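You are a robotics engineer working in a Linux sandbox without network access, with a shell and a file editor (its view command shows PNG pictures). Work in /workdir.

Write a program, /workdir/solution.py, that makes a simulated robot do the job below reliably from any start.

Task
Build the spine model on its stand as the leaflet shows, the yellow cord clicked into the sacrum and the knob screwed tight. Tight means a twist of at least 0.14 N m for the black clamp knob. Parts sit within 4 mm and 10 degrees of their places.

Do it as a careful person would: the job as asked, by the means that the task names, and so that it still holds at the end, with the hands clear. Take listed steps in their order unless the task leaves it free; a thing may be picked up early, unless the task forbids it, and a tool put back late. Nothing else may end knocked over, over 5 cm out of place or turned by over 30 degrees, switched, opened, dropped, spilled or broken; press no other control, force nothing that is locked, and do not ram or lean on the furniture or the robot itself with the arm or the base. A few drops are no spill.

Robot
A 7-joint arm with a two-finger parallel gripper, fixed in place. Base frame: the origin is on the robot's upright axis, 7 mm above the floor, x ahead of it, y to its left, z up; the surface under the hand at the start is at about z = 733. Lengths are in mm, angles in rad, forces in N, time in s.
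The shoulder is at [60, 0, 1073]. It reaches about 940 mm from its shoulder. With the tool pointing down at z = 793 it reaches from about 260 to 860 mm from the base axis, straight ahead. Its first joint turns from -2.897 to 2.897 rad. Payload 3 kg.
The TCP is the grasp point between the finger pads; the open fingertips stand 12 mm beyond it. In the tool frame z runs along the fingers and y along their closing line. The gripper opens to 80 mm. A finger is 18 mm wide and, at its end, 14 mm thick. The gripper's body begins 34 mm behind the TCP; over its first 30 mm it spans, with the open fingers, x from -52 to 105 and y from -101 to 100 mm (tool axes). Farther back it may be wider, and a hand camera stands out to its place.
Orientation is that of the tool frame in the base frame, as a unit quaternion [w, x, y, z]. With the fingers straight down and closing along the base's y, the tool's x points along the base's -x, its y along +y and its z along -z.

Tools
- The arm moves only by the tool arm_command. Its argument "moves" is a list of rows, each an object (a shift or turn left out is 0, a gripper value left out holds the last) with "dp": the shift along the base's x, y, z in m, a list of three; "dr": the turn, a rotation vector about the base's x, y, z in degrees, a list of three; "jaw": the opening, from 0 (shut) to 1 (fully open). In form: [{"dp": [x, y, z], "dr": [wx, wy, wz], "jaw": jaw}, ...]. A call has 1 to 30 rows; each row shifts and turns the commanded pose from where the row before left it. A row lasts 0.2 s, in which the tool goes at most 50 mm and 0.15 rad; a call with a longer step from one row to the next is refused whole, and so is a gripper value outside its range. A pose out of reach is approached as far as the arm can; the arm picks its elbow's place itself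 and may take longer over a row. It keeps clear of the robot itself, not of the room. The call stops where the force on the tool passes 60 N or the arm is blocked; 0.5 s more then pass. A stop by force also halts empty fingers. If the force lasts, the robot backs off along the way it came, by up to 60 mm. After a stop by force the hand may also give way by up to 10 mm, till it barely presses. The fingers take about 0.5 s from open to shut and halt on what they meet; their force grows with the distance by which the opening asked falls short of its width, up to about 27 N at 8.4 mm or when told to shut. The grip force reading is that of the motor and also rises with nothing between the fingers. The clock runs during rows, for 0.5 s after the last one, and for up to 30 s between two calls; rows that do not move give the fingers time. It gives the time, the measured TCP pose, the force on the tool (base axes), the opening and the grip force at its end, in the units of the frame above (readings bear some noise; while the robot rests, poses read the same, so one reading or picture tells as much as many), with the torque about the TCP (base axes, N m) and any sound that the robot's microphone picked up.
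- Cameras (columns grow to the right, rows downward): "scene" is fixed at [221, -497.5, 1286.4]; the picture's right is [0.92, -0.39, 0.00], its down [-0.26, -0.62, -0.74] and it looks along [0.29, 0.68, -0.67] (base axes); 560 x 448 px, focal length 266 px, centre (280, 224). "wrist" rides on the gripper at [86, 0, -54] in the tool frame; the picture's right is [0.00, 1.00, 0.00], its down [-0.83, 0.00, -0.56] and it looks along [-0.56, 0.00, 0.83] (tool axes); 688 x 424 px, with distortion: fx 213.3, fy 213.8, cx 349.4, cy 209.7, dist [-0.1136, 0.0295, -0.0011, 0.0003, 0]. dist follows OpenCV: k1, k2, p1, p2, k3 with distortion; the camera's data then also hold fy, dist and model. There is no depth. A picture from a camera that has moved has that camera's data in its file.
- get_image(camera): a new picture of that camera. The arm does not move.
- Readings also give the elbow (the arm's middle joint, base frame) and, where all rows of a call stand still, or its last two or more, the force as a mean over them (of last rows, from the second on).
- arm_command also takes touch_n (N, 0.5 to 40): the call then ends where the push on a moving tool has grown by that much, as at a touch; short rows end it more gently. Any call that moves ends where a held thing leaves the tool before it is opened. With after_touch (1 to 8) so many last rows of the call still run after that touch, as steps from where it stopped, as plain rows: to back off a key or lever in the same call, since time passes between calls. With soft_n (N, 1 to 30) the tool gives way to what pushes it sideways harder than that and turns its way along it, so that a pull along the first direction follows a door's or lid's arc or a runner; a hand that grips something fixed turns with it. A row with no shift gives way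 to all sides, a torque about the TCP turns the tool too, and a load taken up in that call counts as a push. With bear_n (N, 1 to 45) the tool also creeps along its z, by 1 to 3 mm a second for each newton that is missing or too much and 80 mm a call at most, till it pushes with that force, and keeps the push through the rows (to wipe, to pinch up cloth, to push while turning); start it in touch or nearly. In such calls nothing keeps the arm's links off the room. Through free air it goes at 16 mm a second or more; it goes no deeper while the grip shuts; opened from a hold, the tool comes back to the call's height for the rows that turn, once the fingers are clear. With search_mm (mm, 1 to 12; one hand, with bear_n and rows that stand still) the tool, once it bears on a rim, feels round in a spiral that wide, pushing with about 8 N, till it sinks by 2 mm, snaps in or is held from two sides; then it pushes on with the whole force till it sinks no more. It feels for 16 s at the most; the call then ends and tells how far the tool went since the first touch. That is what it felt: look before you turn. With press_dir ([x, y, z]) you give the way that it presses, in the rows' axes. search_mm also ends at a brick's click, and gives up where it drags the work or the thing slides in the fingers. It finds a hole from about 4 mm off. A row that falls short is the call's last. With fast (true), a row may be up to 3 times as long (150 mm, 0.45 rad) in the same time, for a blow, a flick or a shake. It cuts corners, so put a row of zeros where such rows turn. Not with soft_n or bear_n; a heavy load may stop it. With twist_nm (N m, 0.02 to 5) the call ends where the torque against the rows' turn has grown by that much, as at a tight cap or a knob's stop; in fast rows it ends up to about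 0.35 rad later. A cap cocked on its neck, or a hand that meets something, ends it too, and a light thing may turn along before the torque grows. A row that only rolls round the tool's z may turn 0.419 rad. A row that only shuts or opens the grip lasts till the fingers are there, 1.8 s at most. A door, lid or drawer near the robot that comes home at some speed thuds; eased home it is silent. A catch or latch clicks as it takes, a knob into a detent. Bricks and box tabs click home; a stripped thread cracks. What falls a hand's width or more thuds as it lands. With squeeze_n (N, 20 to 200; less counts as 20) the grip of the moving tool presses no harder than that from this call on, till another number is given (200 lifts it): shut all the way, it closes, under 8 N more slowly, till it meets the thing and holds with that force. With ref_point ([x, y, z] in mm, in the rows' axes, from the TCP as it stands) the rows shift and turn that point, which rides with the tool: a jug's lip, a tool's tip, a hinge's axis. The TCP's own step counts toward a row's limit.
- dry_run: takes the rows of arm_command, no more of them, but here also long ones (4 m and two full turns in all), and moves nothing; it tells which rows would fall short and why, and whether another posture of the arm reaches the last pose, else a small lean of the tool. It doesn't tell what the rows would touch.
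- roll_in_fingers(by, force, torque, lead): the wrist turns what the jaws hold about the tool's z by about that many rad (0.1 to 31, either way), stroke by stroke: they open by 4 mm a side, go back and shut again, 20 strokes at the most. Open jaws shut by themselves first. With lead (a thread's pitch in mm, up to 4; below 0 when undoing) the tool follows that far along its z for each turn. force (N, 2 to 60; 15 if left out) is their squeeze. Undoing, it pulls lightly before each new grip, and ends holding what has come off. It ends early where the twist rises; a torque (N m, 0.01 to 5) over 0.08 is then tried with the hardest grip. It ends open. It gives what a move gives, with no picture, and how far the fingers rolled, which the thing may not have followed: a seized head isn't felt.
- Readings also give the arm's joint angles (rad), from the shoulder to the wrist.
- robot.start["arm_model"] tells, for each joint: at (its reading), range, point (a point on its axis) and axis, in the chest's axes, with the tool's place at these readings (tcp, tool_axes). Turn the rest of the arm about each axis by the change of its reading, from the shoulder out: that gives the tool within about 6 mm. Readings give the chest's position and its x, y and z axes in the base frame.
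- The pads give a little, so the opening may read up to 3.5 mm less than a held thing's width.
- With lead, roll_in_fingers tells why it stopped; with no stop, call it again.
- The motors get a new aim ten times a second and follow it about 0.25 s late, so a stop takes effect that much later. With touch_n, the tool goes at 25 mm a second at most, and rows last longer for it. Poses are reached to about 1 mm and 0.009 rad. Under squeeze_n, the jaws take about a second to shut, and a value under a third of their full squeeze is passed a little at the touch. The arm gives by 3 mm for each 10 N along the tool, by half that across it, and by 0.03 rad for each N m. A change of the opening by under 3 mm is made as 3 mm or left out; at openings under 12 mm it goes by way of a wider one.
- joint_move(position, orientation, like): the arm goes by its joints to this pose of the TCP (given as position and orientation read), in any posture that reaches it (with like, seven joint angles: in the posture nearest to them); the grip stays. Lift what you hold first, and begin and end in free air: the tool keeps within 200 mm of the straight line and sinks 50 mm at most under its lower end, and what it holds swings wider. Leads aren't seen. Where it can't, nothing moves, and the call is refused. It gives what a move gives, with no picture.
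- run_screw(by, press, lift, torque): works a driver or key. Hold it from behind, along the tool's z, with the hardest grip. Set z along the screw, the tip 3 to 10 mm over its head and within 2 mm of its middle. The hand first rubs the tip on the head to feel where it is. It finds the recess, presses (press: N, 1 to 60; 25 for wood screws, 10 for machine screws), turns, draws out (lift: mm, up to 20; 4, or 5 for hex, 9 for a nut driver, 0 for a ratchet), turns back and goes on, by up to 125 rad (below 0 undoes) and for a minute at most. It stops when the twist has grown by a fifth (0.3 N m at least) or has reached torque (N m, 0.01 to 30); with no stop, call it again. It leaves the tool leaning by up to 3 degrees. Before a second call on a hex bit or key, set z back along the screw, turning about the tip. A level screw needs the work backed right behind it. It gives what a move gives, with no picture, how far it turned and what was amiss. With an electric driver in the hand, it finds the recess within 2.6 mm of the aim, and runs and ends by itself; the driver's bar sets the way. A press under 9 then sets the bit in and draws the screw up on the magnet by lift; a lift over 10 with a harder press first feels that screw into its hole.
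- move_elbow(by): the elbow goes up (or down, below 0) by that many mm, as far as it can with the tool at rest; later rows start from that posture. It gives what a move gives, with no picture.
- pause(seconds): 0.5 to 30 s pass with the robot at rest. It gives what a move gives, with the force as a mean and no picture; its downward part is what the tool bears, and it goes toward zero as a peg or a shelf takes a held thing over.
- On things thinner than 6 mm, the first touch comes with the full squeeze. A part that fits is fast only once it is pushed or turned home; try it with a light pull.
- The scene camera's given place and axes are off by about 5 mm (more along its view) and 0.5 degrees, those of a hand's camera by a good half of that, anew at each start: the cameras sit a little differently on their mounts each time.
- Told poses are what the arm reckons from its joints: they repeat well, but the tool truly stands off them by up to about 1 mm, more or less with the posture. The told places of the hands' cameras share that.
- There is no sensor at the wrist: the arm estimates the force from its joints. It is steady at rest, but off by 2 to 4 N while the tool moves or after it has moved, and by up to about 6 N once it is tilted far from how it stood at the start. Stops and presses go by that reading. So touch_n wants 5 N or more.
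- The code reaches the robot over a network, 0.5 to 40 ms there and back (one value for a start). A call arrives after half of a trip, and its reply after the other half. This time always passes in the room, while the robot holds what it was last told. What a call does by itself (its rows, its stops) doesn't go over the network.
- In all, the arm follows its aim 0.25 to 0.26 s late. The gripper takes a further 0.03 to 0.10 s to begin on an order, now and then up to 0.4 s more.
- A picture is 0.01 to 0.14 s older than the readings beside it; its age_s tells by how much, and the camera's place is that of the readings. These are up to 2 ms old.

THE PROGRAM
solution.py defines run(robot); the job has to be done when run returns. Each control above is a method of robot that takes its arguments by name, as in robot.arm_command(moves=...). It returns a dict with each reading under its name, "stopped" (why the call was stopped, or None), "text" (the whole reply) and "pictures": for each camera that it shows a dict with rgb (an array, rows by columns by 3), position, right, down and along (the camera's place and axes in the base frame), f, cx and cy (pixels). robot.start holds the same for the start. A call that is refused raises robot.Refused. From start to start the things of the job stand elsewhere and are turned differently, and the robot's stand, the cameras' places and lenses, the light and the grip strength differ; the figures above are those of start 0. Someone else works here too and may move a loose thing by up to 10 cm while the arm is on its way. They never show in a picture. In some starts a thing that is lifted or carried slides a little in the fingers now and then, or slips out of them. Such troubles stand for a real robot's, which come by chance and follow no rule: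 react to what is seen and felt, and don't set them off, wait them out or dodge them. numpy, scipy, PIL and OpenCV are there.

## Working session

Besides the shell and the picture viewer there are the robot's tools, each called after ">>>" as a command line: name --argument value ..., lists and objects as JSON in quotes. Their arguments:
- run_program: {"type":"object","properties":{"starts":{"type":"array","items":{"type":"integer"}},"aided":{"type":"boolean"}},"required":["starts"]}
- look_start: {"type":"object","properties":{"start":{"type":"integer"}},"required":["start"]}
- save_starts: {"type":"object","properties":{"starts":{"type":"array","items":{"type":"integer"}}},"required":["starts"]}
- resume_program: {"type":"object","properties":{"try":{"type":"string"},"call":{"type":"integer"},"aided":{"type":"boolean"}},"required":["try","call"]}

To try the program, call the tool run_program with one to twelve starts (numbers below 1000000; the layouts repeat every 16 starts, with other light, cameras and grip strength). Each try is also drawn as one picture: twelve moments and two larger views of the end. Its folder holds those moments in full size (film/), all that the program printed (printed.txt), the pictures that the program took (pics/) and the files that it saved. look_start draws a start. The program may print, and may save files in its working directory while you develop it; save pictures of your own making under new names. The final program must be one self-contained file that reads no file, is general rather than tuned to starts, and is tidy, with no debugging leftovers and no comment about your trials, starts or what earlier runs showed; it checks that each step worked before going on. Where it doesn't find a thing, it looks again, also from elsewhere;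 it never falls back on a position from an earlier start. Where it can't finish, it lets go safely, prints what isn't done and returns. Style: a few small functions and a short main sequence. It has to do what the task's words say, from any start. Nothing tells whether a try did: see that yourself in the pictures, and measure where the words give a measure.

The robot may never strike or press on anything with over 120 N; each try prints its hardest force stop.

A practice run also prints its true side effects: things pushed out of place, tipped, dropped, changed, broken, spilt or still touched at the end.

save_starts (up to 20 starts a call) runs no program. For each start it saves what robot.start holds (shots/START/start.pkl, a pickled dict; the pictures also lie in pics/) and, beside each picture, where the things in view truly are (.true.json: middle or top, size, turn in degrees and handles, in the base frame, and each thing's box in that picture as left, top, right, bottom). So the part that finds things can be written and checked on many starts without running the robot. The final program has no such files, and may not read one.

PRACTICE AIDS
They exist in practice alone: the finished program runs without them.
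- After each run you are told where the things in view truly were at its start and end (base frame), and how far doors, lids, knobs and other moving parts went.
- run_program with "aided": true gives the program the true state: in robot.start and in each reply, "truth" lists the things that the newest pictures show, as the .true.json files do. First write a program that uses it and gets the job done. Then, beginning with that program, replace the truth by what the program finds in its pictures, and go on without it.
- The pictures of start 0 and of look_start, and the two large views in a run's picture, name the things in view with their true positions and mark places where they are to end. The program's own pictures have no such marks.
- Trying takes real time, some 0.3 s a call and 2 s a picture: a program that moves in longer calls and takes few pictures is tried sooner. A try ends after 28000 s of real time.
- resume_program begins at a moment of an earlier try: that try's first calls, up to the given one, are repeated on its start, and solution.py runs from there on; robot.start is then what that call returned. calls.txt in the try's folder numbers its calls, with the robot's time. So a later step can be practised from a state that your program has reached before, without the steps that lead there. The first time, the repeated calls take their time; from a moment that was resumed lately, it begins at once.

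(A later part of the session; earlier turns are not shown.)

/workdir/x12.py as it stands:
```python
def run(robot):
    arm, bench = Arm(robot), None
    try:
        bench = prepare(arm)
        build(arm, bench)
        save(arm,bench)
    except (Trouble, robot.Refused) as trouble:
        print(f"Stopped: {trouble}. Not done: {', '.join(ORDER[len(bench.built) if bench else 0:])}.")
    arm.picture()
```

```bash
cd /workdir; ls; wc -l src/*.py dbg.py x12.py; cat src/a_head.py src/b_kin.py
```

```text
base.py
col0.py
dbg.py
e1.py
e2.py
e3.py
kin0.py
lg.sh
lib0.py
main.py
mont.py
pics
rep.py
runs
shots
show.py
solution.py
src
src_v1
src_v2
start0
t1.py
t2.py
t3.py
t4.py
ta.py
tb.py
tc.py
tg.py
ti.py
tk.py
tl.py
tm.py
tp.py
tq.py
tq2.py
tq3.py
tr.py
ts.py
tv1.py
tv2.py
ty.py
v
v1.png
x1.py
x10.py
x11.py
x12.py
x13.py
x2.py
x3.py
x4.py
x5.py
x6.py
x7.py
x8.py
x9.py
   99 src/a_head.py
  101 src/b_kin.py
  237 src/c_vis.py
   71 src/d_arm.py
  260 src/e_bench.py
  141 src/f_plan.py
  115 src/g_survey.py
  117 src/h_find.py
  220 src/i_hold.py
  218 src/j_fit.py
   31 dbg.py
    9 x12.py
 1619 total
"""Build the spine model: sacrum, cord, six discs and six vertebrae in turn, then the knob.

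Lengths are in mm and angles in degrees (joint angles in rad). Poses are 4 x 4 matrices.
A part's frame sits in the middle of its top face, on its rod hole, with y toward the cord.
Sizes are those of the nominal kit; the kit's scale and the table's height are measured.
"""
from dataclasses import dataclass, field, replace
from itertools import cycle, product

import cv2
import numpy as np
from scipy import ndimage
from scipy.optimize import least_squares
from scipy.spatial.transform import Rotation

# The leaflet's steps 2 to 16.
ORDER = ["sacrum", "cord", "grey disc", "L5", "red disc", "L4", "grey disc", "L3",
         "grey disc", "L2", "grey disc", "L1", "grey disc", "T12", "knob"]
HEIGHT = {"sacrum": 50.0, "cord": 242.0, "disc": 10.0, "vertebra": 26.0, "knob": 18.0,
          "stand": 16.0}
OVAL = {"grey disc": (22.7, 15.9), "red disc": (22.7, 15.9), "sacrum": (28.0, 18.5),
        "L5": (27.1, 18.0), "L4": (25.8, 17.4), "L3": (24.5, 17.0), "L2": (23.2, 16.6),
        "L1": (21.9, 16.3), "T12": (20.6, 16.0), "knob": (13.7, 13.7)}
# The vertebrae's tips as log colours against the bone: red, orange, green, blue, purple, black.
VERTEBRAE = {"L5": (0.9, 0.25), "L4": (0.45, -0.35), "L3": (-0.7, -0.3), "L2": (-0.7, 0.6),
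             "L1": (0.2, 0.7), "T12": (-0.15, 0.2)}
ROD_HEIGHT, ROD_RADIUS = 294.0, 3.0
CORD_LENGTH, CORD_RADIUS, CORD_OFFSET, SOCKET_DEPTH = 230.0, 5.0, 28.0, 28.0
UP = np.array([0.0, 0.0, 1.0])


class Trouble(Exception):
    """A step did not work out."""


# ---------------------------------------------------------------- geometry

def turn(axis, degrees):
    return Rotation.from_euler(axis, degrees, degrees=True).as_matrix()


def pose_of(position, rotation):
    pose = np.eye(4)
    pose[:3, :3], pose[:3, 3] = rotation, position
    return pose


def upright(position, yaw):
    return pose_of(position, turn("z", yaw))


def hand_pose(position, yaw, lean=0.0):
    """Fingers down, the camera looking toward yaw; a positive lean raises the camera."""
    return pose_of(position, turn("z", yaw) @ turn("y", 180 + lean))


def shifted(pose, shift):
    return pose_of(pose[:3, 3] + shift, pose[:3, :3])


def place(pose, points):
    return np.asarray(points, float) @ pose[:3, :3].T + pose[:3, 3]


def bearing(vector):
    return np.degrees(np.arctan2(vector[1], vector[0]))


def wrap(angle, period=360.0):
    return (angle + period / 2) % period - period / 2


def unit(vectors):
    return vectors / np.maximum(np.linalg.norm(vectors, axis=-1, keepdims=True), 1e-9)


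def apart(a, b):
    """Horizontal distance."""
    return float(np.hypot(a[0] - b[0], a[1] - b[1]))


def circle(count):
    angles = np.arange(count) * 2 * np.pi / count
    return np.stack([np.cos(angles), np.sin(angles), 0 * angles], -1)


def difference(start, goal):
    """Shift and rotation vector from one pose to another, also for stacks of poses."""
    rotation = goal[..., :3, :3] @ np.swapaxes(start[..., :3, :3], -1, -2)
    return goal[..., :3, 3] - start[..., :3, 3], Rotation.from_matrix(rotation).as_rotvec()


def poses_between(start, goal, count):
    shift, twist = difference(start, goal)
    return np.array([pose_of(start[:3, 3] + shift * t,
                             Rotation.from_rotvec(twist * t).as_matrix() @ start[:3, :3])
                     for t in np.linspace(0, 1, count)])


# ---------------------------------------------------------------- the arm's shape

# Per joint: link length, offset and twist, then the sign and zero of its reading.
CHAIN = [(0, 0, 0, 1, 0), (0, 0, -90, 1, 0), (0, 316, 90, 1, 0), (82.5, 0, 90, -1, 0),
         (-82.5, 384, -90, 1, 0), (0, 0, 90, -1, np.pi), (88, 207, 90, 1, np.pi)]
LINKS = [pose_of(turn("x", twist) @ [length, 0, offset], turn("x", twist))
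         for length, offset, twist, _, _ in CHAIN]
# Balls (x, y, z, radius) that cover the elbow, the forearm, the wrist and the hand.
BALLS = {
    3: [(0, 0, -55, 75), (0, 0, 55, 75), (-82, 70, 0, 72)],
    4: [(0, 0, -280, 70), (0, 0, -220, 68), (0, 50, -180, 58), (0, 80, -130, 48),
        (0, 88, -90, 48), (0, 92, -50, 48), (0, 80, 0, 62), (0, 30, 0, 62)],
    5: [(0, 0, 8, 60), (45, 0, 0, 56), (88, 35, 0, 54), (88, -15, 0, 54)],
    6: [(0, 0, -175, 50), (0, 0, -135, 50), (0, -62, -122, 30),
        (40, 0, -100, 14), (62, 0, -100, 14), (84, 0, -95, 16)]
       + [(x, y, z, radius) for y in (-8, 8) for x, z, radius in ((88, -78, 24), (84, -62, 16))]
       + [(-38, y, z, 14) for y in (-8, 8) for z in (-59, -80, -100)]
       + [(x, y, -44, 10) for x in (-9, 9) for y in range(-91, 92, 14)]
       + [(0, y, z, 19) for y in range(-84, 85, 21) for z in (-62, -82)],
}


def finger_balls(opening):
    return [(0, side * (opening / 2 + out), z, radius) for side in (-1, 1)
            for out, z, radius in ((7, 3, 9), (12, -10, 11), (18, -24, 12))]


class Chain:
    """Kinematics of the arm, for many sets of joint angles at once."""

    def __init__(self, start):
        model = start["arm_model"]
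        chest = pose_of(start["chest position"], np.array(start["chest axes"]).T)
        self.shoulder = place(chest, model["point"][0])
        self.low, self.high = (np.array(model["range"]) + [0.06, -0.06]).T
        self.low[3] = 0.56  # the elbow stays a little short of stretched

    def frames(self, joints):
        frame, frames = upright(self.shoulder, 0), []
        for link, (*_, sign, zero), reading in zip(LINKS, CHAIN, joints.T):
            angle = sign * reading + zero
            spin = np.tile(np.eye(4), (len(joints), 1, 1))
            spin[:, 0, 0] = spin[:, 1, 1] = np.cos(angle)
            spin[:, 1, 0], spin[:, 0, 1] = np.sin(angle), -np.sin(angle)
            frame = frame @ link @ spin
            frames.append(frame)
        return np.stack(frames, 1)

    def solve(self, joints, goals, rounds=8, swivel=1.0):
        """The joint angles nearest to the given ones at the goals, and which got there."""
        freedom, signs = np.array([1, 1, swivel, 1, 1, 1, 1])[:, None], np.array(CHAIN)[:, 3:4]
        for _ in range(rounds):
            frames = self.frames(joints)
            shift, twist = difference(frames[:, 6], goals)
            error = np.hstack([shift / 1000, twist])
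            reached = np.abs(error).max(1) < 5e-4
            if reached.all():
                break
            axes, levers = frames[:, :, :3, 2] * signs, frames[:, 6:, :3, 3] - frames[:, :, :3, 3]
            effect = np.concatenate([np.cross(axes, levers / 1000), axes], -1)
            normal = np.swapaxes(effect, 1, 2) @ (freedom * effect) + 1e-6 * np.eye(6)
            step = ((freedom * effect) @ np.linalg.solve(normal, error[..., None]))[..., 0]
            step /= np.maximum(1, np.abs(step).max(1, keepdims=True) / 0.35)
            joints = np.clip(joints + step, self.low, self.high)
        return joints, reached

    def postures(self, goal, swivels):
        """Joint angles that reach a pose, with the elbow swung aside by these amounts."""
        azimuth = np.radians(bearing(goal[:3, 3] - self.shoulder))
        roll = azimuth - np.radians(bearing(goal[:3, 1]) - 90)
        middle = (self.low[6] + self.high[6]) / 2
        roll = middle + wrap(roll - middle, 2 * np.pi)
        seeds = np.array([[azimuth - 0.7 * s, 0.5, s, 1.7, 0, 0.9, roll] for s in swivels])
        joints, reached = self.solve(seeds, goal, rounds=25, swivel=0.0)
        return joints[reached]

    def follow(self, joints, paths):
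        """Joint angles along paths of poses, and which paths can be followed."""
        steps, possible = [], True
        for goals in np.swapaxes(paths, 0, 1):
            joints, reached = self.solve(joints, goals)
            possible = possible & reached
            steps.append(joints)
        return np.stack(steps, 1), possible

    def clearance(self, joints, posts, carried):
        """Per set of joint angles, the least gap to upright posts (x, y, radius, top)."""
        frames = self.frames(joints)
        centres, radii = [], []
        for link, balls in BALLS.items():
            balls = np.array(balls + carried if link == 6 else balls, float)
            centres.append(np.einsum("nij,kj->nki", frames[:, link, :3, :3], balls[:, :3])
                           + frames[:, link, None, :3, 3])
            radii.append(balls[:, 3] + (8 if link < 6 else 0))
        x, y, z = np.concatenate(centres, 1).astype(np.float32).transpose(2, 0, 1)[..., None]
        posts = np.asarray(posts, np.float32)
        aside = np.maximum(np.sqrt((x - posts[:, 0]) ** 2 + (y - posts[:, 1]) ** 2) - posts[:, 2], 0)
        gaps = np.sqrt((aside ** 2 + np.maximum(z - posts[:, 3], 0) ** 2).min(-1))
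        return (gaps - np.concatenate(radii)).min(1)
```

```bash
cd /workdir; cat src/c_vis.py
```

```text
# ---------------------------------------------------------------- pictures

class Picture:
    """A hand camera picture in log colours: red over green, blue over green, brightness."""

    def __init__(self, data, tool, opening, mount):
        self.data, self.tool, self.mount = data, tool, mount
        axes = np.array([data["right"], data["down"], data["along"]], float).T
        self.told = pose_of(data["position"], axes)
        rgb = cv2.GaussianBlur(np.asarray(data["rgb"], np.float32), (0, 0), 0.6)
        self.grey = rgb.mean(-1)
        red, green, blue = np.log(rgb + 4).transpose(2, 0, 1)
        self.colour = np.dstack([red - green, blue - green, (red + green + blue) / 3])
        self.rgb = rgb
        self.free = self.not_hand(opening)

    @property
    def camera(self):
        """The camera's pose, corrected by the error of its mount as far as it is known."""
        return self.told @ self.mount

    def not_hand(self, opening):
        mask = np.ones(self.grey.shape, np.float32)
        mask[int(self.project(place(self.tool, [20, 0, -31]))[1]):] = 0
        for side in (-1, 1):
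            corners = [(x, side * (opening / 2 + out), z) for x in (-13, 13)
                       for out, z in ((-2, 15), (19, 15), (36, -15), (36, -34), (-2, -34))]
            outline = cv2.convexHull(self.project(place(self.tool, corners)).astype(np.int32))
            cv2.fillConvexPoly(mask, outline, 0)
        return mask

    def project(self, points):
        camera, data = self.camera, self.data
        local = (np.asarray(points, float) - camera[:3, 3]) @ camera[:3, :3]
        x, y = np.moveaxis(np.clip(local[..., :2] / np.maximum(local[..., 2:], 1), -4, 4), -1, 0)
        k1, k2, p1, p2, k3 = data.get("dist", np.zeros(5))
        r2 = x * x + y * y
        gain = 1 + r2 * (k1 + r2 * (k2 + r2 * k3))
        u = x * gain + 2 * p1 * x * y + p2 * (r2 + 2 * x * x)
        v = y * gain + 2 * p2 * x * y + p1 * (r2 + 2 * y * y)
        return np.stack([data["f"] * u + data["cx"], data.get("fy", data["f"]) * v + data["cy"]], -1)

    def sample(self, image, points):
        """An image's values at rows of points in the room, and which of those are in view."""
        pixels = self.project(points).astype(np.float32)
        values = cv2.remap(image, pixels, None, cv2.INTER_CUBIC, borderMode=cv2.BORDER_REPLICATE)
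        return values, cv2.remap(self.free, pixels, None, cv2.INTER_NEAREST) > 0


class Grid:
    """A level square of points, to look at pictures from straight above."""

    def __init__(self, centre, half, step):
        self.step = step
        ticks = np.arange(-round(half / step), round(half / step) + 1) * step
        x, y = np.meshgrid(ticks, ticks)
        self.points = np.dstack([x, y, 0 * x]) + centre
        self.radius = np.hypot(x, y)

    def merge(self, pictures, images):
        """The mean of one image per picture, in favour of the steepest views."""
        total, weights = 0.0, 1e-9
        for picture, image in zip(pictures, images):
            values, seen = picture.sample(image.astype(np.float32), self.points)
            weight = seen * np.abs(unit(picture.camera[:3, 3] - self.points)[..., 2]) ** 8
            total, weights = total + values * weight, weights + weight
        return total / weights

    def ring_mean(self, values, inner, outer):
        """At each point, the mean of the values between two distances from it."""
        distance = Grid(np.zeros(3), outer, self.step).radius
        ring = (distance >= inner) & (distance < outer)
        return cv2.filter2D(values, -1, ring / ring.sum())


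def colour_mask(picture, table, name):
    """Where a picture has the named colour; colours are judged against the table's."""
    red, blue, light = (picture.colour - table).transpose(2, 0, 1)
    tinted = np.hypot(cv2.blur(red, (3, 3)), cv2.blur(blue, (3, 3))) > 0.085
    if name == "table":
        return ~tinted
    bare = (~tinted * picture.free).astype(np.float32)
    light = light - (cv2.blur(light * bare, (121, 121)) + 1e-3 * np.median(light)) / (
        cv2.blur(bare, (121, 121)) + 1e-3)
    masks = {"bone": (red > 0.12) & (red < 0.5) & (red - blue > 0.07) & (blue > -0.3) & (light > -0.12),
             "grey": (blue > 0.065) & (blue - red > 0.02) & (light > -0.12),
             "red": (red > 0.55) & (blue > -0.3),
             "yellow": (blue < -0.4) & (red > 0.12) & (red < 0.6),
             "dark": (light < -0.15) & (red + blue - light > 0.35) & (red < 0.4)}
    return masks[name]


def filled(mask, area):
    """The mask without its holes of less than that many cells."""
    labels, _ = ndimage.label(~mask)
    return mask | (np.bincount(labels.ravel()) < area)[labels]


def largest(mask):
    labels, count = ndimage.label(mask)
    if not count:
        raise Trouble("the pictures do not show what was looked for")
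    return labels == 1 + np.argmax(np.bincount(labels.ravel())[1:])


def blobs(grid, mask):
    """Middle, inner radius and area of each patch that is thicker than a bone's spurs."""
    depth = ndimage.distance_transform_edt(filled(mask, 170 / grid.step ** 2)) * grid.step
    labels, count = ndimage.label(ndimage.distance_transform_edt(depth < 9) * grid.step < 9)
    for label in range(1, count + 1 if depth.max() >= 9 else 0):
        inside = labels == label
        radius = depth[inside].max()
        core = inside & (depth > radius - 2.5)
        yield grid.points[core].mean(0), radius, inside.sum() * grid.step ** 2


def find_hole(picture, guess, reach, radius=3.7):
    """The middle of the dark hole in a level face near the guess, or None."""
    grid = Grid(guess, reach + radius + 6, 0.25)
    grey, seen = picture.sample(picture.grey, grid.points)
    inner = grid.ring_mean(grey, 0, radius - 0.7)
    outer, square = (grid.ring_mean(image, radius + 1, radius + 4) for image in (grey, grey ** 2))
    score = (outer - inner - np.sqrt(np.maximum(square - outer ** 2, 0))) / (outer + 1)
    best = np.unravel_index(np.argmax(score * seen * (grid.radius <= reach)), score.shape)
    if score[best] < 0.08 or not seen[best] or grid.radius[best] > reach:
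        return None
    darkness = np.clip(((outer[best] - grey) / (outer[best] - inner[best]) - 0.3) / 0.3, 0, 1)
    centre = grid.points[best]
    for _ in range(3):
        weight = darkness * (np.linalg.norm(grid.points - centre, axis=-1) < radius + 1.3)
        centre = np.tensordot(weight, grid.points, 2) / weight.sum()
    return centre


def edge_profiles(picture, points, normals, offsets):
    """How sharply the colour changes at these offsets across an outline; 0 where hidden."""
    lines = points[:, None] + normals[:, None] * np.asarray(offsets)[:, None]
    per_mm = np.linalg.norm(picture.project(points + normals) - picture.project(points), axis=-1)
    half = (normals * 0.7 / np.maximum(per_mm, 0.1)[:, None])[:, None]
    (inner, seen), (outer, also) = (picture.sample(picture.rgb, lines + s * half) for s in (-1, 1))
    return np.linalg.norm(inner - outer, axis=-1) * (seen & also).all(1, keepdims=True)


def outline_score(pictures, model, values):
    """How much of an edge there is, on average, along a model's outline."""
    return np.mean([np.sqrt(edge_profiles(picture, *model(values, picture), [0.0])).mean()
                    for picture in pictures])


def fit_outline(pictures, model, values, free, reaches=(3.0, 1.5, 1.0)):
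    """Adjust the free values till the model's outline lies on the edges in the pictures.

    Returns the values and the share of the visible outline that found its edge."""
    values = np.array(values, float)

    def changed(numbers):
        trial = values.copy()
        trial[free] = numbers
        return trial

    def misses(numbers):
        return np.concatenate([
            ((picture.project(model(changed(numbers), picture)[0]) - pixels) * across).sum(1)[found]
            for picture, (pixels, across, found, _) in zip(pictures, edges)])

    for reach in reaches:
        edges = [nearest_edges(picture, *model(values, picture), reach) for picture in pictures]
        if sum(found.sum() for _, _, found, _ in edges) < 12:
            return values, 0.0
        result = least_squares(misses, values[free], loss="cauchy", f_scale=0.4, x_scale="jac",
                               max_nfev=12)
        values = changed(result.x)
    return values, (np.abs(result.fun) < 0.8).sum() / sum(seen.sum() for *_, seen in edges)


def nearest_edges(picture, points, normals, reach):
    """The strongest edge across each point of an outline, as pixels and pixel normals."""
    pixel_size = np.linalg.norm(points - picture.camera[:3, 3], axis=1).min() / picture.data["f"]
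    offsets = np.linspace(-1, 1, 41) * max(reach, 1.5 * pixel_size)
    profiles = ndimage.gaussian_filter1d(edge_profiles(picture, points, normals, offsets), 1.5)
    best, seen = profiles.argmax(1), profiles.max(1) > 0
    found = (profiles.max(1) > 4) & (best > 0) & (best < len(offsets) - 1)
    along = np.gradient(picture.project(points), axis=0)
    return (picture.project(points + normals * offsets[best, None]),
            unit(along[:, ::-1] * [1, -1]), found, seen)


def flat_model(points, normals, height=0.0):
    """A level outline, its near side that much lower; values: x, y, z, yaw and scale."""
    def model(values, picture):
        pose = upright(values[:3], values[3])
        rim, outward = place(pose, points * values[4]), normals @ pose[:3, :3].T
        near = ((picture.camera[:3, 3] - rim) * outward).sum(1) > 0
        return rim - np.outer(near, UP) * height * values[4], outward
    return model


def oval_model(name):
    """A part's top face; of the black knob only the silhouette shows."""
    wide, deep = OVAL[name]
    return flat_model(circle(72) * [wide, deep, 0], unit(circle(72) * [deep, wide, 0]),
                      HEIGHT[name] if name == "knob" else 0.0)


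def plate_model():
    """The stand's rounded plate, about the foot of its rod."""
    rim = circle(120) * 110
    core = np.clip(rim, [-50, -45, 0], [50, 45, 0])
    return flat_model(core + 25 * unit(rim - core) + [0, 10, 0], unit(rim - core), 13.0)


def pole_model(radius, depths):
    """A pole's end and its flanks at these depths; values: its tip, and its two slopes."""
    def model(values, picture):
        axis = values[:3] - np.outer(depths, [values[3], values[4], 1.0])
        facing = turn("z", bearing(values[:3] - picture.camera[:3, 3]) - 90)
        side, end = np.tile(facing[:, 0], (len(depths), 1)), circle(24)[2:11] @ facing.T
        return (np.vstack([axis[::-1] + radius * side, values[:3] + 2.5 * end, axis - radius * side]),
                np.vstack([side, end, -side]))
    return model


def best_fit(pictures, model, trials):
    return max(map(np.array, trials), key=lambda values: outline_score(pictures, model, values))


def fit_pole(pictures, guess, radius, depths, free):
    """The tip and slopes of the pole that ends near the guess, and the share of edges found."""
    model, end = pole_model(radius, depths), pole_model(radius, [])
    values = best_fit(pictures, model, ([*at, 0, 0] for at in Grid(guess, 8, 0.8).points.reshape(-1, 3)))
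    values, _ = fit_outline(pictures, model, values, free, (1.5, 1.0))
    levels = np.arange(-7, 12.1, 0.25)
    scores = np.array([outline_score(pictures, end, values + [0, 0, z, 0, 0]) for z in levels])
    values[2] += levels[np.argmax(scores[:-20] - np.maximum(scores[10:-10], scores[20:]))]
    return fit_outline(pictures, model, values, free, (0.8,))
```

```bash
cd /workdir; cat src/d_arm.py src/e_bench.py src/f_plan.py
```

```text
# ---------------------------------------------------------------- the robot

class Arm:
    """The robot's controls, with its newest readings."""

    def __init__(self, robot):
        self.robot, self.chain = robot, Chain(robot.start)
        self.mount, self.sounds = np.eye(4), ""
        self.load = []  # balls that cover the held part
        self.note(robot.start)

    def note(self, reply):
        w, x, y, z = reply["orientation"]
        self.pose = pose_of(reply["position"], Rotation.from_quat([x, y, z, w]).as_matrix())
        self.joints, self.opening = np.array(reply["joint angles"]), reply["gripper_width"]
        self.sounds += str(reply.get("heard", ""))
        self.reply = reply
        return reply

    def send(self, rows, **options):
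        return self.note(self.robot.arm_command(moves=rows, **options))

    def line(self, goal, step=40.0, **options):
        """Move straight to a pose, a step each row; tells whether nothing stopped the move."""
        shift, twist = difference(self.pose, goal)
        count = 1 + int(max(np.linalg.norm(shift) / step, np.linalg.norm(twist) / 0.14))
        row = {"dp": (shift / count / 1000).tolist(), "dr": np.degrees(twist / count).tolist()}
        return not any(self.send([row] * min(30, count - done), **options)["stopped"]
                       for done in range(0, count, 30))

    def shift(self, by, step=40.0, **options):
        return self.line(shifted(self.pose, by), step, **options)

    def settle(self, goal, point=(0, 0, 0), within=0.35, rounds=5):
        """Bring a point that rides with the tool exactly over its place at the goal."""
        self.line(goal, 20)
        for done in range(rounds):
            miss = (place(goal, point) - place(self.pose, point)) * [1, 1, done < 2]
            askew = np.degrees(np.linalg.norm(difference(self.pose, goal)[1])) > 0.6
            if np.linalg.norm(miss * [1, 1, 0.5]) < within and not askew:
                break
            self.line(goal if askew else shifted(self.pose, miss))

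    def swing(self, goal, joints, halvings=3):
        """Move by the joints, in shorter legs where the robot finds no way at once."""
        x, y, z, w = Rotation.from_matrix(goal[:3, :3]).as_quat().tolist()
        try:
            return not self.note(self.robot.joint_move(
                position=goal[:3, 3].tolist(), orientation=[w, x, y, z], like=joints.tolist()))["stopped"]
        except self.robot.Refused as refusal:
            log('REFUSED', refusal, goal[:3, 3], joints)
            if not halvings:
                return self.line(goal, touch_n=12)
        half = (self.joints + joints) / 2
        via = self.chain.frames(half[None])[0, 6]
        via[2, 3] = max(via[2, 3], min(self.pose[2, 3], goal[2, 3]))
        return self.swing(via, half, halvings - 1) and self.swing(goal, joints, halvings - 1)

    def roll(self, degrees, step=23.0, **options):
        """Turn the hand about its own axis, clockwise as seen from behind."""
        count = 1 + int(abs(degrees) / step)
        self.send([{"dr": (self.pose[:3, 2] * degrees / count).tolist()}] * count, **options)

    def jaws(self, opening):
        self.send([{"jaw": float(np.clip(opening / 80, 0, 1))}])

    def picture(self):
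        data = self.robot.get_image(camera="wrist")["pictures"]["wrist"]
        return Picture(data, self.pose, self.opening, self.mount)


# ---------------------------------------------------------------- what is on the table

@dataclass(eq=False)
class Part:
    name: str
    at: np.ndarray
    yaw: float = 0.0

    @property
    def kind(self):
        return kind_of(self.name)

    @property
    def pose(self):
        return upright(self.at, self.yaw)


def kind_of(name):
    return "vertebra" if name in VERTEBRAE else name.split()[-1]


# Upright posts (x, y, radius, top) that cover a part, in its own frame.
POSTS = {"disc": [(-8, 0, 17, 0), (8, 0, 17, 0)], "knob": [(0, 0, 15, 0)],
         "vertebra": [(-9, 0, 19, 0), (9, 0, 19, 0), (-32, 31, 10, -3), (32, 31, 10, -3),
                      (-16, 36, 5, 5), (16, 36, 5, 5), (0, 28, 22, -3), (0, 53, 9, -3)],
         "sacrum": [(0, 10, 33, 0), (-35, 9, 18, 0), (35, 9, 18, 0)],
         "cord": [(0, 0, 7, 0), (0, 0, 12, -190), (0, 0, 48, -228)],
         "holder": [(0, 0, 12, -190), (0, 0, 48, -228)],
         "stand": [(x, y, 52, 0) for x in (-33, 33) for y in (-19, 39)]}


@dataclass(eq=False)
class Bench:
    """All that is known about the table."""
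    colour: np.ndarray
    z: float
    scale: float = 1.0
    outline: np.ndarray = None                  # of the table's open top
    fixed: list = field(default_factory=list)   # posts for the leaflet and the walls
    loose: list = field(default_factory=list)   # parts that lie about
    built: list = field(default_factory=list)   # names of the parts on the stand
    stand: Part = None                          # its frame is at the rod's foot
    tip: np.ndarray = None                      # of the rod
    rod_offset: np.ndarray = None               # of the tip from where the plate's outline puts it
    socket: np.ndarray = None                   # for the cord, once the sacrum is on

    def height(self, name):
        return HEIGHT[kind_of(name)] * self.scale

    def stack_top(self):
        return self.stand.at[2] + sum(self.height(name) for name in self.built if name != "cord")

    def inside(self, point):
        """How far a point is within the table's open top."""
        return cv2.pointPolygonTest(self.outline, (float(point[0]), float(point[1])), True)

    def posts(self, without=None):
        stack = (self.stack_top() - self.stand.at[2]) / self.scale
        model = [(0, 0, ROD_RADIUS, ROD_HEIGHT - HEIGHT["stand"])]
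        if self.built:
            model += [(x, y, r, HEIGHT["sacrum"]) for x, y, r, _ in POSTS["sacrum"]]
        if "cord" in self.built:
            model.append((0, CORD_OFFSET, CORD_RADIUS, 252))
        if "L5" in self.built:
            model += [(x, y, r, stack + top) for x, y, r, top in POSTS["vertebra"]]
        shapes = [(part, POSTS[part.kind]) for part in self.loose if part is not without]
        shapes.append((self.stand, POSTS["stand"] + model))
        posts = list(self.fixed)
        for part, shape in shapes:
            shape = np.array(shape) * self.scale
            posts.extend(np.insert(place(part.pose, shape[:, [0, 1, 3]]), 2, shape[:, 2], axis=1))
        return np.array(posts)


def top_mask(bench, pictures, grid, name):
    return grid.merge(pictures, [colour_mask(p, bench.colour, name) for p in pictures]) > 0.5


def map_table(bench, pictures, grid):
    """Find the table's outline, and fence off the leaflet and what lies beyond the far edges."""
    bare = ndimage.binary_opening(top_mask(bench, pictures, grid, "table"), iterations=2)
    top = largest(ndimage.binary_fill_holes(ndimage.binary_closing(bare, iterations=4)))
    gap = 45 / grid.step
    top |= ndimage.distance_transform_edt(ndimage.distance_transform_edt(~top) < gap) > gap
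    contours, _ = cv2.findContours(top.astype(np.uint8), cv2.RETR_EXTERNAL, cv2.CHAIN_APPROX_NONE)
    columns, rows = max(contours, key=len)[:, 0].T
    bench.outline = grid.points[rows, columns, :2].astype(np.float32)
    corners = cv2.boxPoints(cv2.minAreaRect(bench.outline))
    middle, far = corners.mean(0), 2e4
    bench.fixed = leaflet_posts(bench, corners)
    for edge in (corners + np.roll(corners, 1, axis=0)) / 2:
        outward = unit(edge - middle)
        if outward @ edge > 0:
            bench.fixed.append((*(edge + outward * (far + 15)), far, bench.z + far))


def leaflet_posts(bench, corners):
    """The leaflet cuts a notch into the table's outline and leans back from its front edge."""
    notch = np.array([point for point in bench.outline
                      if cv2.pointPolygonTest(corners, point.tolist(), True) > 50])
    if len(notch) < 60:
        raise Trouble("the leaflet is not to be seen")
    best = []
    for yaw in bearing(notch.mean(0)) + np.arange(-50, 51):
        local = notch @ turn("z", yaw)[:2, :2]
        near = np.abs(local[:, 0, None] - local[::5, 0]) < 4
        edge = local[near[:, near.sum(0).argmax()]]
        if len(edge) > len(best):
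            best, axes = edge, turn("z", yaw)[:2, :2]
    front, ends = np.median(best[:, 0]), (best[:, 1].min() + 15, best[:, 1].max() - 15)
    return [(*axes @ (front + 22 + back, side), 25, bench.z + min(1.85 * (back + 15), 270))
            for back in range(0, 141, 20) for side in np.linspace(*ends, 13)]


def spot_parts(bench, pictures, centre, half):
    """Rough places of the discs and bones in a square of the table."""
    found = []
    for colour, level in (("bone", 24), ("grey", 9), ("red", 9)):
        grid = Grid([centre[0], centre[1], bench.z + level], half, 2.0)
        for at, radius, area in blobs(grid, top_mask(bench, pictures, grid, colour)):
            radius, area, name = radius / bench.scale, area / bench.scale ** 2, None
            if colour == "bone" and 12.5 < radius < 36:
                name = "sacrum" if area > 3100 else "vertebra"
            elif colour != "bone" and 12 < radius < 23 and area < 2200:
                name = colour + " disc"
            if name and bench.inside(at) > 8:
                found.append(Part(name, np.append(at[:2], bench.z + bench.height(name))))
    tall = [(bench.stand, 85)] + [(part, 40) for part in bench.loose if part.name == "cord"]
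    return [part for part in found if all(apart(part.at, t.at) > r * bench.scale for t, r in tall)]


def views_of(pictures, point, margin=25, steepness=0.45):
    """The pictures that show a point and what is round it, the steepest view first."""
    def steep(picture):
        return unit(picture.camera[:3, 3] - point)[2]
    return sorted((p for p in pictures if steep(p) > steepness
                   and p.sample(p.grey, [point + circle(8) * margin])[1].all()), key=steep, reverse=True)


def locate(bench, picture, part, reach=8.0):
    """The exact pose of a part that lies flat near where it is believed to be, or None."""
    scale = bench.scale
    if part.kind == "knob":
        values, share = fit_outline([picture], oval_model("knob"), [*part.at, 0, scale], [0, 1], (6, 3, 1.5))
        return Part(part.name, values[:3], part.yaw) if share > 0.5 else None
    if part.kind == "sacrum":
        return locate_sacrum(bench, picture, part, reach)
    hole = find_hole(picture, part.at, reach, 3.7 * scale)
    if hole is None:
        return None
    fits = []
    for name in VERTEBRAE if part.kind == "vertebra" else [part.name]:
        start = best_fit([picture], oval_model(name), ([*hole, yaw, scale] for yaw in range(0, 180, 6)))
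        fits.append((outline_score([picture], oval_model(name), start), name, start))
    _, name, start = max(fits)
    values, share = fit_outline([picture], oval_model(name), start, [0, 1, 3, 4], (2.0, 1.0))
    if share < 0.45 or abs(values[4] / scale - 1) > 0.12 or apart(values, hole) > 3:
        return None
    found = Part(name, (values[:3] + hole) / 2, values[3])
    return tell_vertebra(bench, picture, found, values[4]) if part.kind == "vertebra" else found


def tell_vertebra(bench, picture, part, size):
    """Turn a vertebra's frame toward its arch, and name it by its width and its tip's colour."""
    def mean_over(image, yaw, xs, ys, z):
        points = np.array([list(product(xs, ys, [z]))]) * bench.scale
        return picture.sample(image, place(upright(part.at, yaw), points))[0][0].mean(0)

    bone = colour_mask(picture, bench.colour, "bone").astype(np.float32)
    yaw = max((part.yaw, part.yaw + 180), key=lambda y: mean_over(bone, y, (-13, 13), range(22, 37), -6))
    tip = (mean_over(picture.colour, yaw, (-1, 0, 1), range(42, 50), -8)
           - mean_over(picture.colour, yaw, (-13, 13), range(-5, 6), 0))[:2]
    wide = OVAL[part.name][0] * size / bench.scale
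    name = min(VERTEBRAE, key=lambda n: np.hypot(*(tip - VERTEBRAE[n])) + abs(wide - OVAL[n][0]) / 6)
    return Part(name, part.at, yaw)


def locate_sacrum(bench, picture, part, reach):
    """The sacrum by its two holes, of which the cord's socket is the wider."""
    scale = bench.scale
    first = find_hole(picture, part.at, reach + 8, 4.2 * scale)
    if first is None:
        return None
    round_it = (first + circle(72) * CORD_OFFSET * scale)[:, None]
    inner, outer = (picture.sample(picture.grey, round_it + circle(12) * r * scale)[0] for r in (3, 9))
    second = find_hole(picture, round_it[np.argmax(outer.min(1) - inner.max(1)), 0], 3, 4.6 * scale)
    if second is None:
        return None
    socket, hole = sorted((first, second), key=lambda at: np.divide(*(
        picture.sample(picture.grey, [at + circle(24) * r * scale])[0].mean() for r in (4.6, 9))))
    socket, hole = find_hole(picture, socket, 2, 5.6 * scale), find_hole(picture, hole, 2, 3.7 * scale)
    if socket is None or hole is None or abs(apart(socket, hole) / scale - CORD_OFFSET) > 3.5:
        return None
    return Part(part.name, hole, bearing(socket - hole) - 90)


def locate_in(bench, pictures, part, reach=8.0):
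    for picture in views_of(pictures, part.at)[:3]:
        found = locate(bench, picture, part, reach)
        if found:
            return found
    return None


def find_stand(bench, pictures, centre, half, free):
    """Fit the plate, the largest island on the table; its label tells which way it faces."""
    grid = Grid([centre[0], centre[1], bench.z + 12], half, 3.0)
    islands = [(radius, at) for at, radius, _ in blobs(grid, ~top_mask(bench, pictures, grid, "table"))
               if 52 < radius < 95 and bench.inside(at) > 50]
    if not islands:
        raise Trouble("the stand is not to be seen")
    middle = np.append(max(islands, key=lambda island: island[0])[1][:2], bench.z + bench.height("stand"))
    views, model = views_of(pictures, middle, 20), plate_model()
    label = np.array([[(x, y, 0) for x in range(54, 66, 2) for y in range(-25, 46, 3)]])

    def values_at(yaw, scale):
        return np.array([*place(upright(middle, yaw), [0, -10 * scale, 0]), yaw, scale])

    def lettering(values):
        points = place(upright(values[:3], values[3]), label * values[4])
        return sum((np.abs(np.diff(grey)) * seen[:, 1:]).mean()
                   for grey, seen in (view.sample(view.grey, points) for view in views[:3]))

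    if not views:
        raise Trouble("the stand is not to be seen")
    scales = (0.92, 0.96, 1.0, 1.04, 1.08) if 4 in free else (bench.scale,)
    values = best_fit(views[:1], model, (values_at(yaw, s) for yaw in range(0, 180, 5) for s in scales))
    values = max((values_at(values[3] + quarter, values[4]) for quarter in (0, 90, 180, 270)), key=lettering)
    values, share = fit_outline(views, model, values, free, (12, 6, 3, 2))
    if share < 0.4:
        raise Trouble("the stand's plate could not be measured")
    return values


def best_on_table(bench, grid, scores, least, name):
    """The named part at the best score on the table, or None."""
    for index in np.argsort(scores, axis=None)[::-1][:(scores > least).sum()]:
        at = grid.points.reshape(-1, 3)[index]
        if bench.inside(at) > 15:
            return Part(name, np.append(at[:2], bench.z + bench.height(name)))
    return None


def find_knob(bench, pictures, centre, half):
    grid = Grid([centre[0], centre[1], bench.z + 12], half, 2.0)
    dark, bare = (grid.merge(pictures, [colour_mask(p, bench.colour, name) for p in pictures])
                  for name in ("dark", "table"))
    scores = grid.ring_mean(dark, 0, 12) * grid.ring_mean(bare * (1 - dark), 20, 28)
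    return best_on_table(bench, grid, scores, 0.55, "knob")


def find_cord(bench, pictures, centre, half):
    """The upright cord is where all views see yellow at all heights."""
    masks, votes = [colour_mask(p, bench.colour, "yellow") for p in pictures], 0
    for level in (60, 100, 140, 180):
        grid = Grid([centre[0], centre[1], bench.z + level], half, 3.0)
        votes = votes + ndimage.maximum_filter(grid.merge(pictures, masks), 3)
    return best_on_table(bench, grid, ndimage.gaussian_filter(votes, 1.0), 1.8, "cord")


# ---------------------------------------------------------------- getting about

SAFE_GAP, ROOMY_GAP = 2.0, 15.0
# Where the hand may leave the table's airspace: so far toward the robot, so far to the left.
EXITS = [[(0, 0), (60, 0), (130, 0), (220, 0)],
         [(back, side) for back in (-70, 0, 90, 200) for side in (-170, -80, 80, 170)] + [(-80, 0)]]


@dataclass
class Way:
    """Poses from low over the table up to travelling height, and the joint angles up there."""
    poses: list
    joints: np.ndarray
    cost: float


def gap_cost(gap):
    return np.inf if gap < SAFE_GAP else max(ROOMY_GAP - gap, 0) ** 2 / 30


def rise_needed(bench, pose, carried):
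    """How far under travelling height the hand is; up there all that it carries clears the rod."""
    hang = max(radius - pose[2, :3] @ (x, y, z) for x, y, z, radius in carried)
    return max(bench.tip[2] + 45 + hang - pose[2, 3], 0)


def way_up(chain, bench, joints, poses, posts, opening, load=()):
    """The clearest way through these poses and on upward, from one of these postures, or None.

    The load counts only past the given poses, where it has come free."""
    posts = posts[np.hypot(*(posts[:, :2] - poses[0][:2, 3]).T) - posts[:, 2] < 650]
    fingers, given, last = finger_balls(opening), len(poses), poses[-1]
    if len(joints):
        joints = joints[chain.clearance(joints, posts, fingers) >= SAFE_GAP]
    if not len(joints):
        return None
    carried = fingers + list(load)
    rise = rise_needed(bench, last, carried)
    radial = turn("z", bearing(last[:3, 3] - chain.shoulder))
    best = Way([], joints[0], np.inf)
    for exits in EXITS:
        shifts = [radial @ [-back, side, rise] for back, side in exits]
        paths = np.array([poses + [shifted(last, shift * (k / 16) ** 2) for k in range(2, 17)] for shift in shifts])
        steps, possible = chain.follow(np.repeat(joints, len(exits), 0), np.tile(paths, (len(joints), 1, 1, 1)))
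        for index in np.flatnonzero(possible):
            cost = np.abs(steps[index, :, 2]).max() ** 2 + np.hypot(*exits[index % len(exits)]) / 300
            if cost >= best.cost:
                continue
            low = chain.clearance(steps[index, :given], posts, fingers).min()
            high = chain.clearance(steps[index, given:], posts, carried)
            cost += gap_cost(low) / 2 + gap_cost(high.min()) / 2 + gap_cost(high[3:].min())
            if cost < best.cost:
                best = Way([*poses, paths[index % len(exits), -1]], steps[index, -1], cost)
        if best.cost < 3:
            break
    return best if best.poses else None


def way_to(chain, bench, poses, posts, opening, load=()):
    joints = chain.postures(poses[-1], (0, 0.35, -0.35, 0.8, -0.8, 1.3, -1.3))
    if len(joints):
        steps, possible = chain.follow(joints, np.tile(poses[::-1], (len(joints), 1, 1, 1)))
        joints = steps[possible, -1]
    return way_up(chain, bench, joints, poses, posts, opening, load)


def rise(arm, bench):
    """Go up to travelling height; a hand that is hemmed in first feels its way straight up."""
    while rise_needed(bench, arm.pose, finger_balls(arm.opening) + arm.load) > 3:
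        way = way_up(arm.chain, bench, arm.joints[None], [arm.pose], bench.posts(), arm.opening, arm.load)
        level = arm.pose[2, 3]
        free = arm.line(way.poses[-1]) if way else arm.shift(UP * 25, 5, touch_n=20)
        if not free or arm.pose[2, 3] < level + 1:
            raise Trouble("the way up is not free")


def line_is_clear(arm, bench, poses):
    """Whether the hand can go straight to the first pose, and then on through the others."""
    path = np.array([[*poses_between(arm.pose, poses[0], 30), *poses]])
    (steps,), (possible,) = arm.chain.follow(arm.joints[None], path)
    posts, fingers = bench.posts(), finger_balls(arm.opening)
    gaps = arm.chain.clearance(steps[:30], posts, fingers + arm.load)
    return (possible and np.abs(steps[29:, 2]).max() < 0.6
            and gaps.min() >= max(min(ROOMY_GAP, gaps[0], gaps[-1]), SAFE_GAP)
            and arm.chain.clearance(steps[30:], posts, fingers).min() >= SAFE_GAP)


def travel(arm, bench, way):
    """Go to the highest of a way's given poses: straight if that is clear, else over the top."""
    if not line_is_clear(arm, bench, way.poses[-2::-1]):
        rise(arm, bench)
        if not arm.swing(way.poses[-1], way.joints):
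            raise Trouble("the arm was stopped on its way across")
    if not arm.line(way.poses[-2]):
        raise Trouble("the arm was stopped on its way")


def go_to(arm, bench, poses):
    """Go to the first of these poses that is well clear of everything; returns it, or None."""
    posts = bench.posts()
    for pose in poses:
        way = way_to(arm.chain, bench, [pose], posts, arm.opening, arm.load)
        if way and way.cost < 2:
            travel(arm, bench, way)
            return pose
    return None


def look_from(arm, bench, poses):
    return None if go_to(arm, bench, poses) is None else arm.picture()


def camera_at(position, yaw, lean):
    pose = hand_pose(position, yaw, lean)
    return shifted(pose, pose[:3, :3] @ [-86, 0, 54])


def over(arm, point, distances):
    """Poses that put the camera straight over a point, those with the least turning first."""
    azimuth = bearing(point - arm.chain.shoulder)
    now = bearing(arm.pose[:3, 1]) - 90 - bearing(arm.pose[:3, 3] - arm.chain.shoulder)
    yaws = sorted(range(-90, 181, 45), key=lambda yaw: abs(wrap(yaw - now)) + abs(yaw) / 2)
    for distance, lean, yaw in product(distances, (20, 35), yaws):
        yield camera_at(point + UP * distance, azimuth + yaw, lean)


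def look_round(arm, bench, tip, count):
    """Pictures of a pole's tip from so many sides, a quarter turn apart."""
    azimuth, pictures = bearing(tip - arm.chain.shoulder), []
    for side in (-90, 0, 90, 180)[::1 if arm.joints[6] > -0.8 else -1]:
        yaws = azimuth + side + np.array([0, 20, -20])
        pictures += filter(None, [look_from(arm, bench, (
            camera_at(tip + turn("z", yaw) @ [-45, 0, height], yaw, lean)
            for height, lean, yaw in product((75, 110, 150), (0, -12, 20), yaws)))])
        if len(pictures) == count:
            break
    if len(pictures) < 2:
        raise Trouble("there is no room to look from two sides")
    return pictures
```

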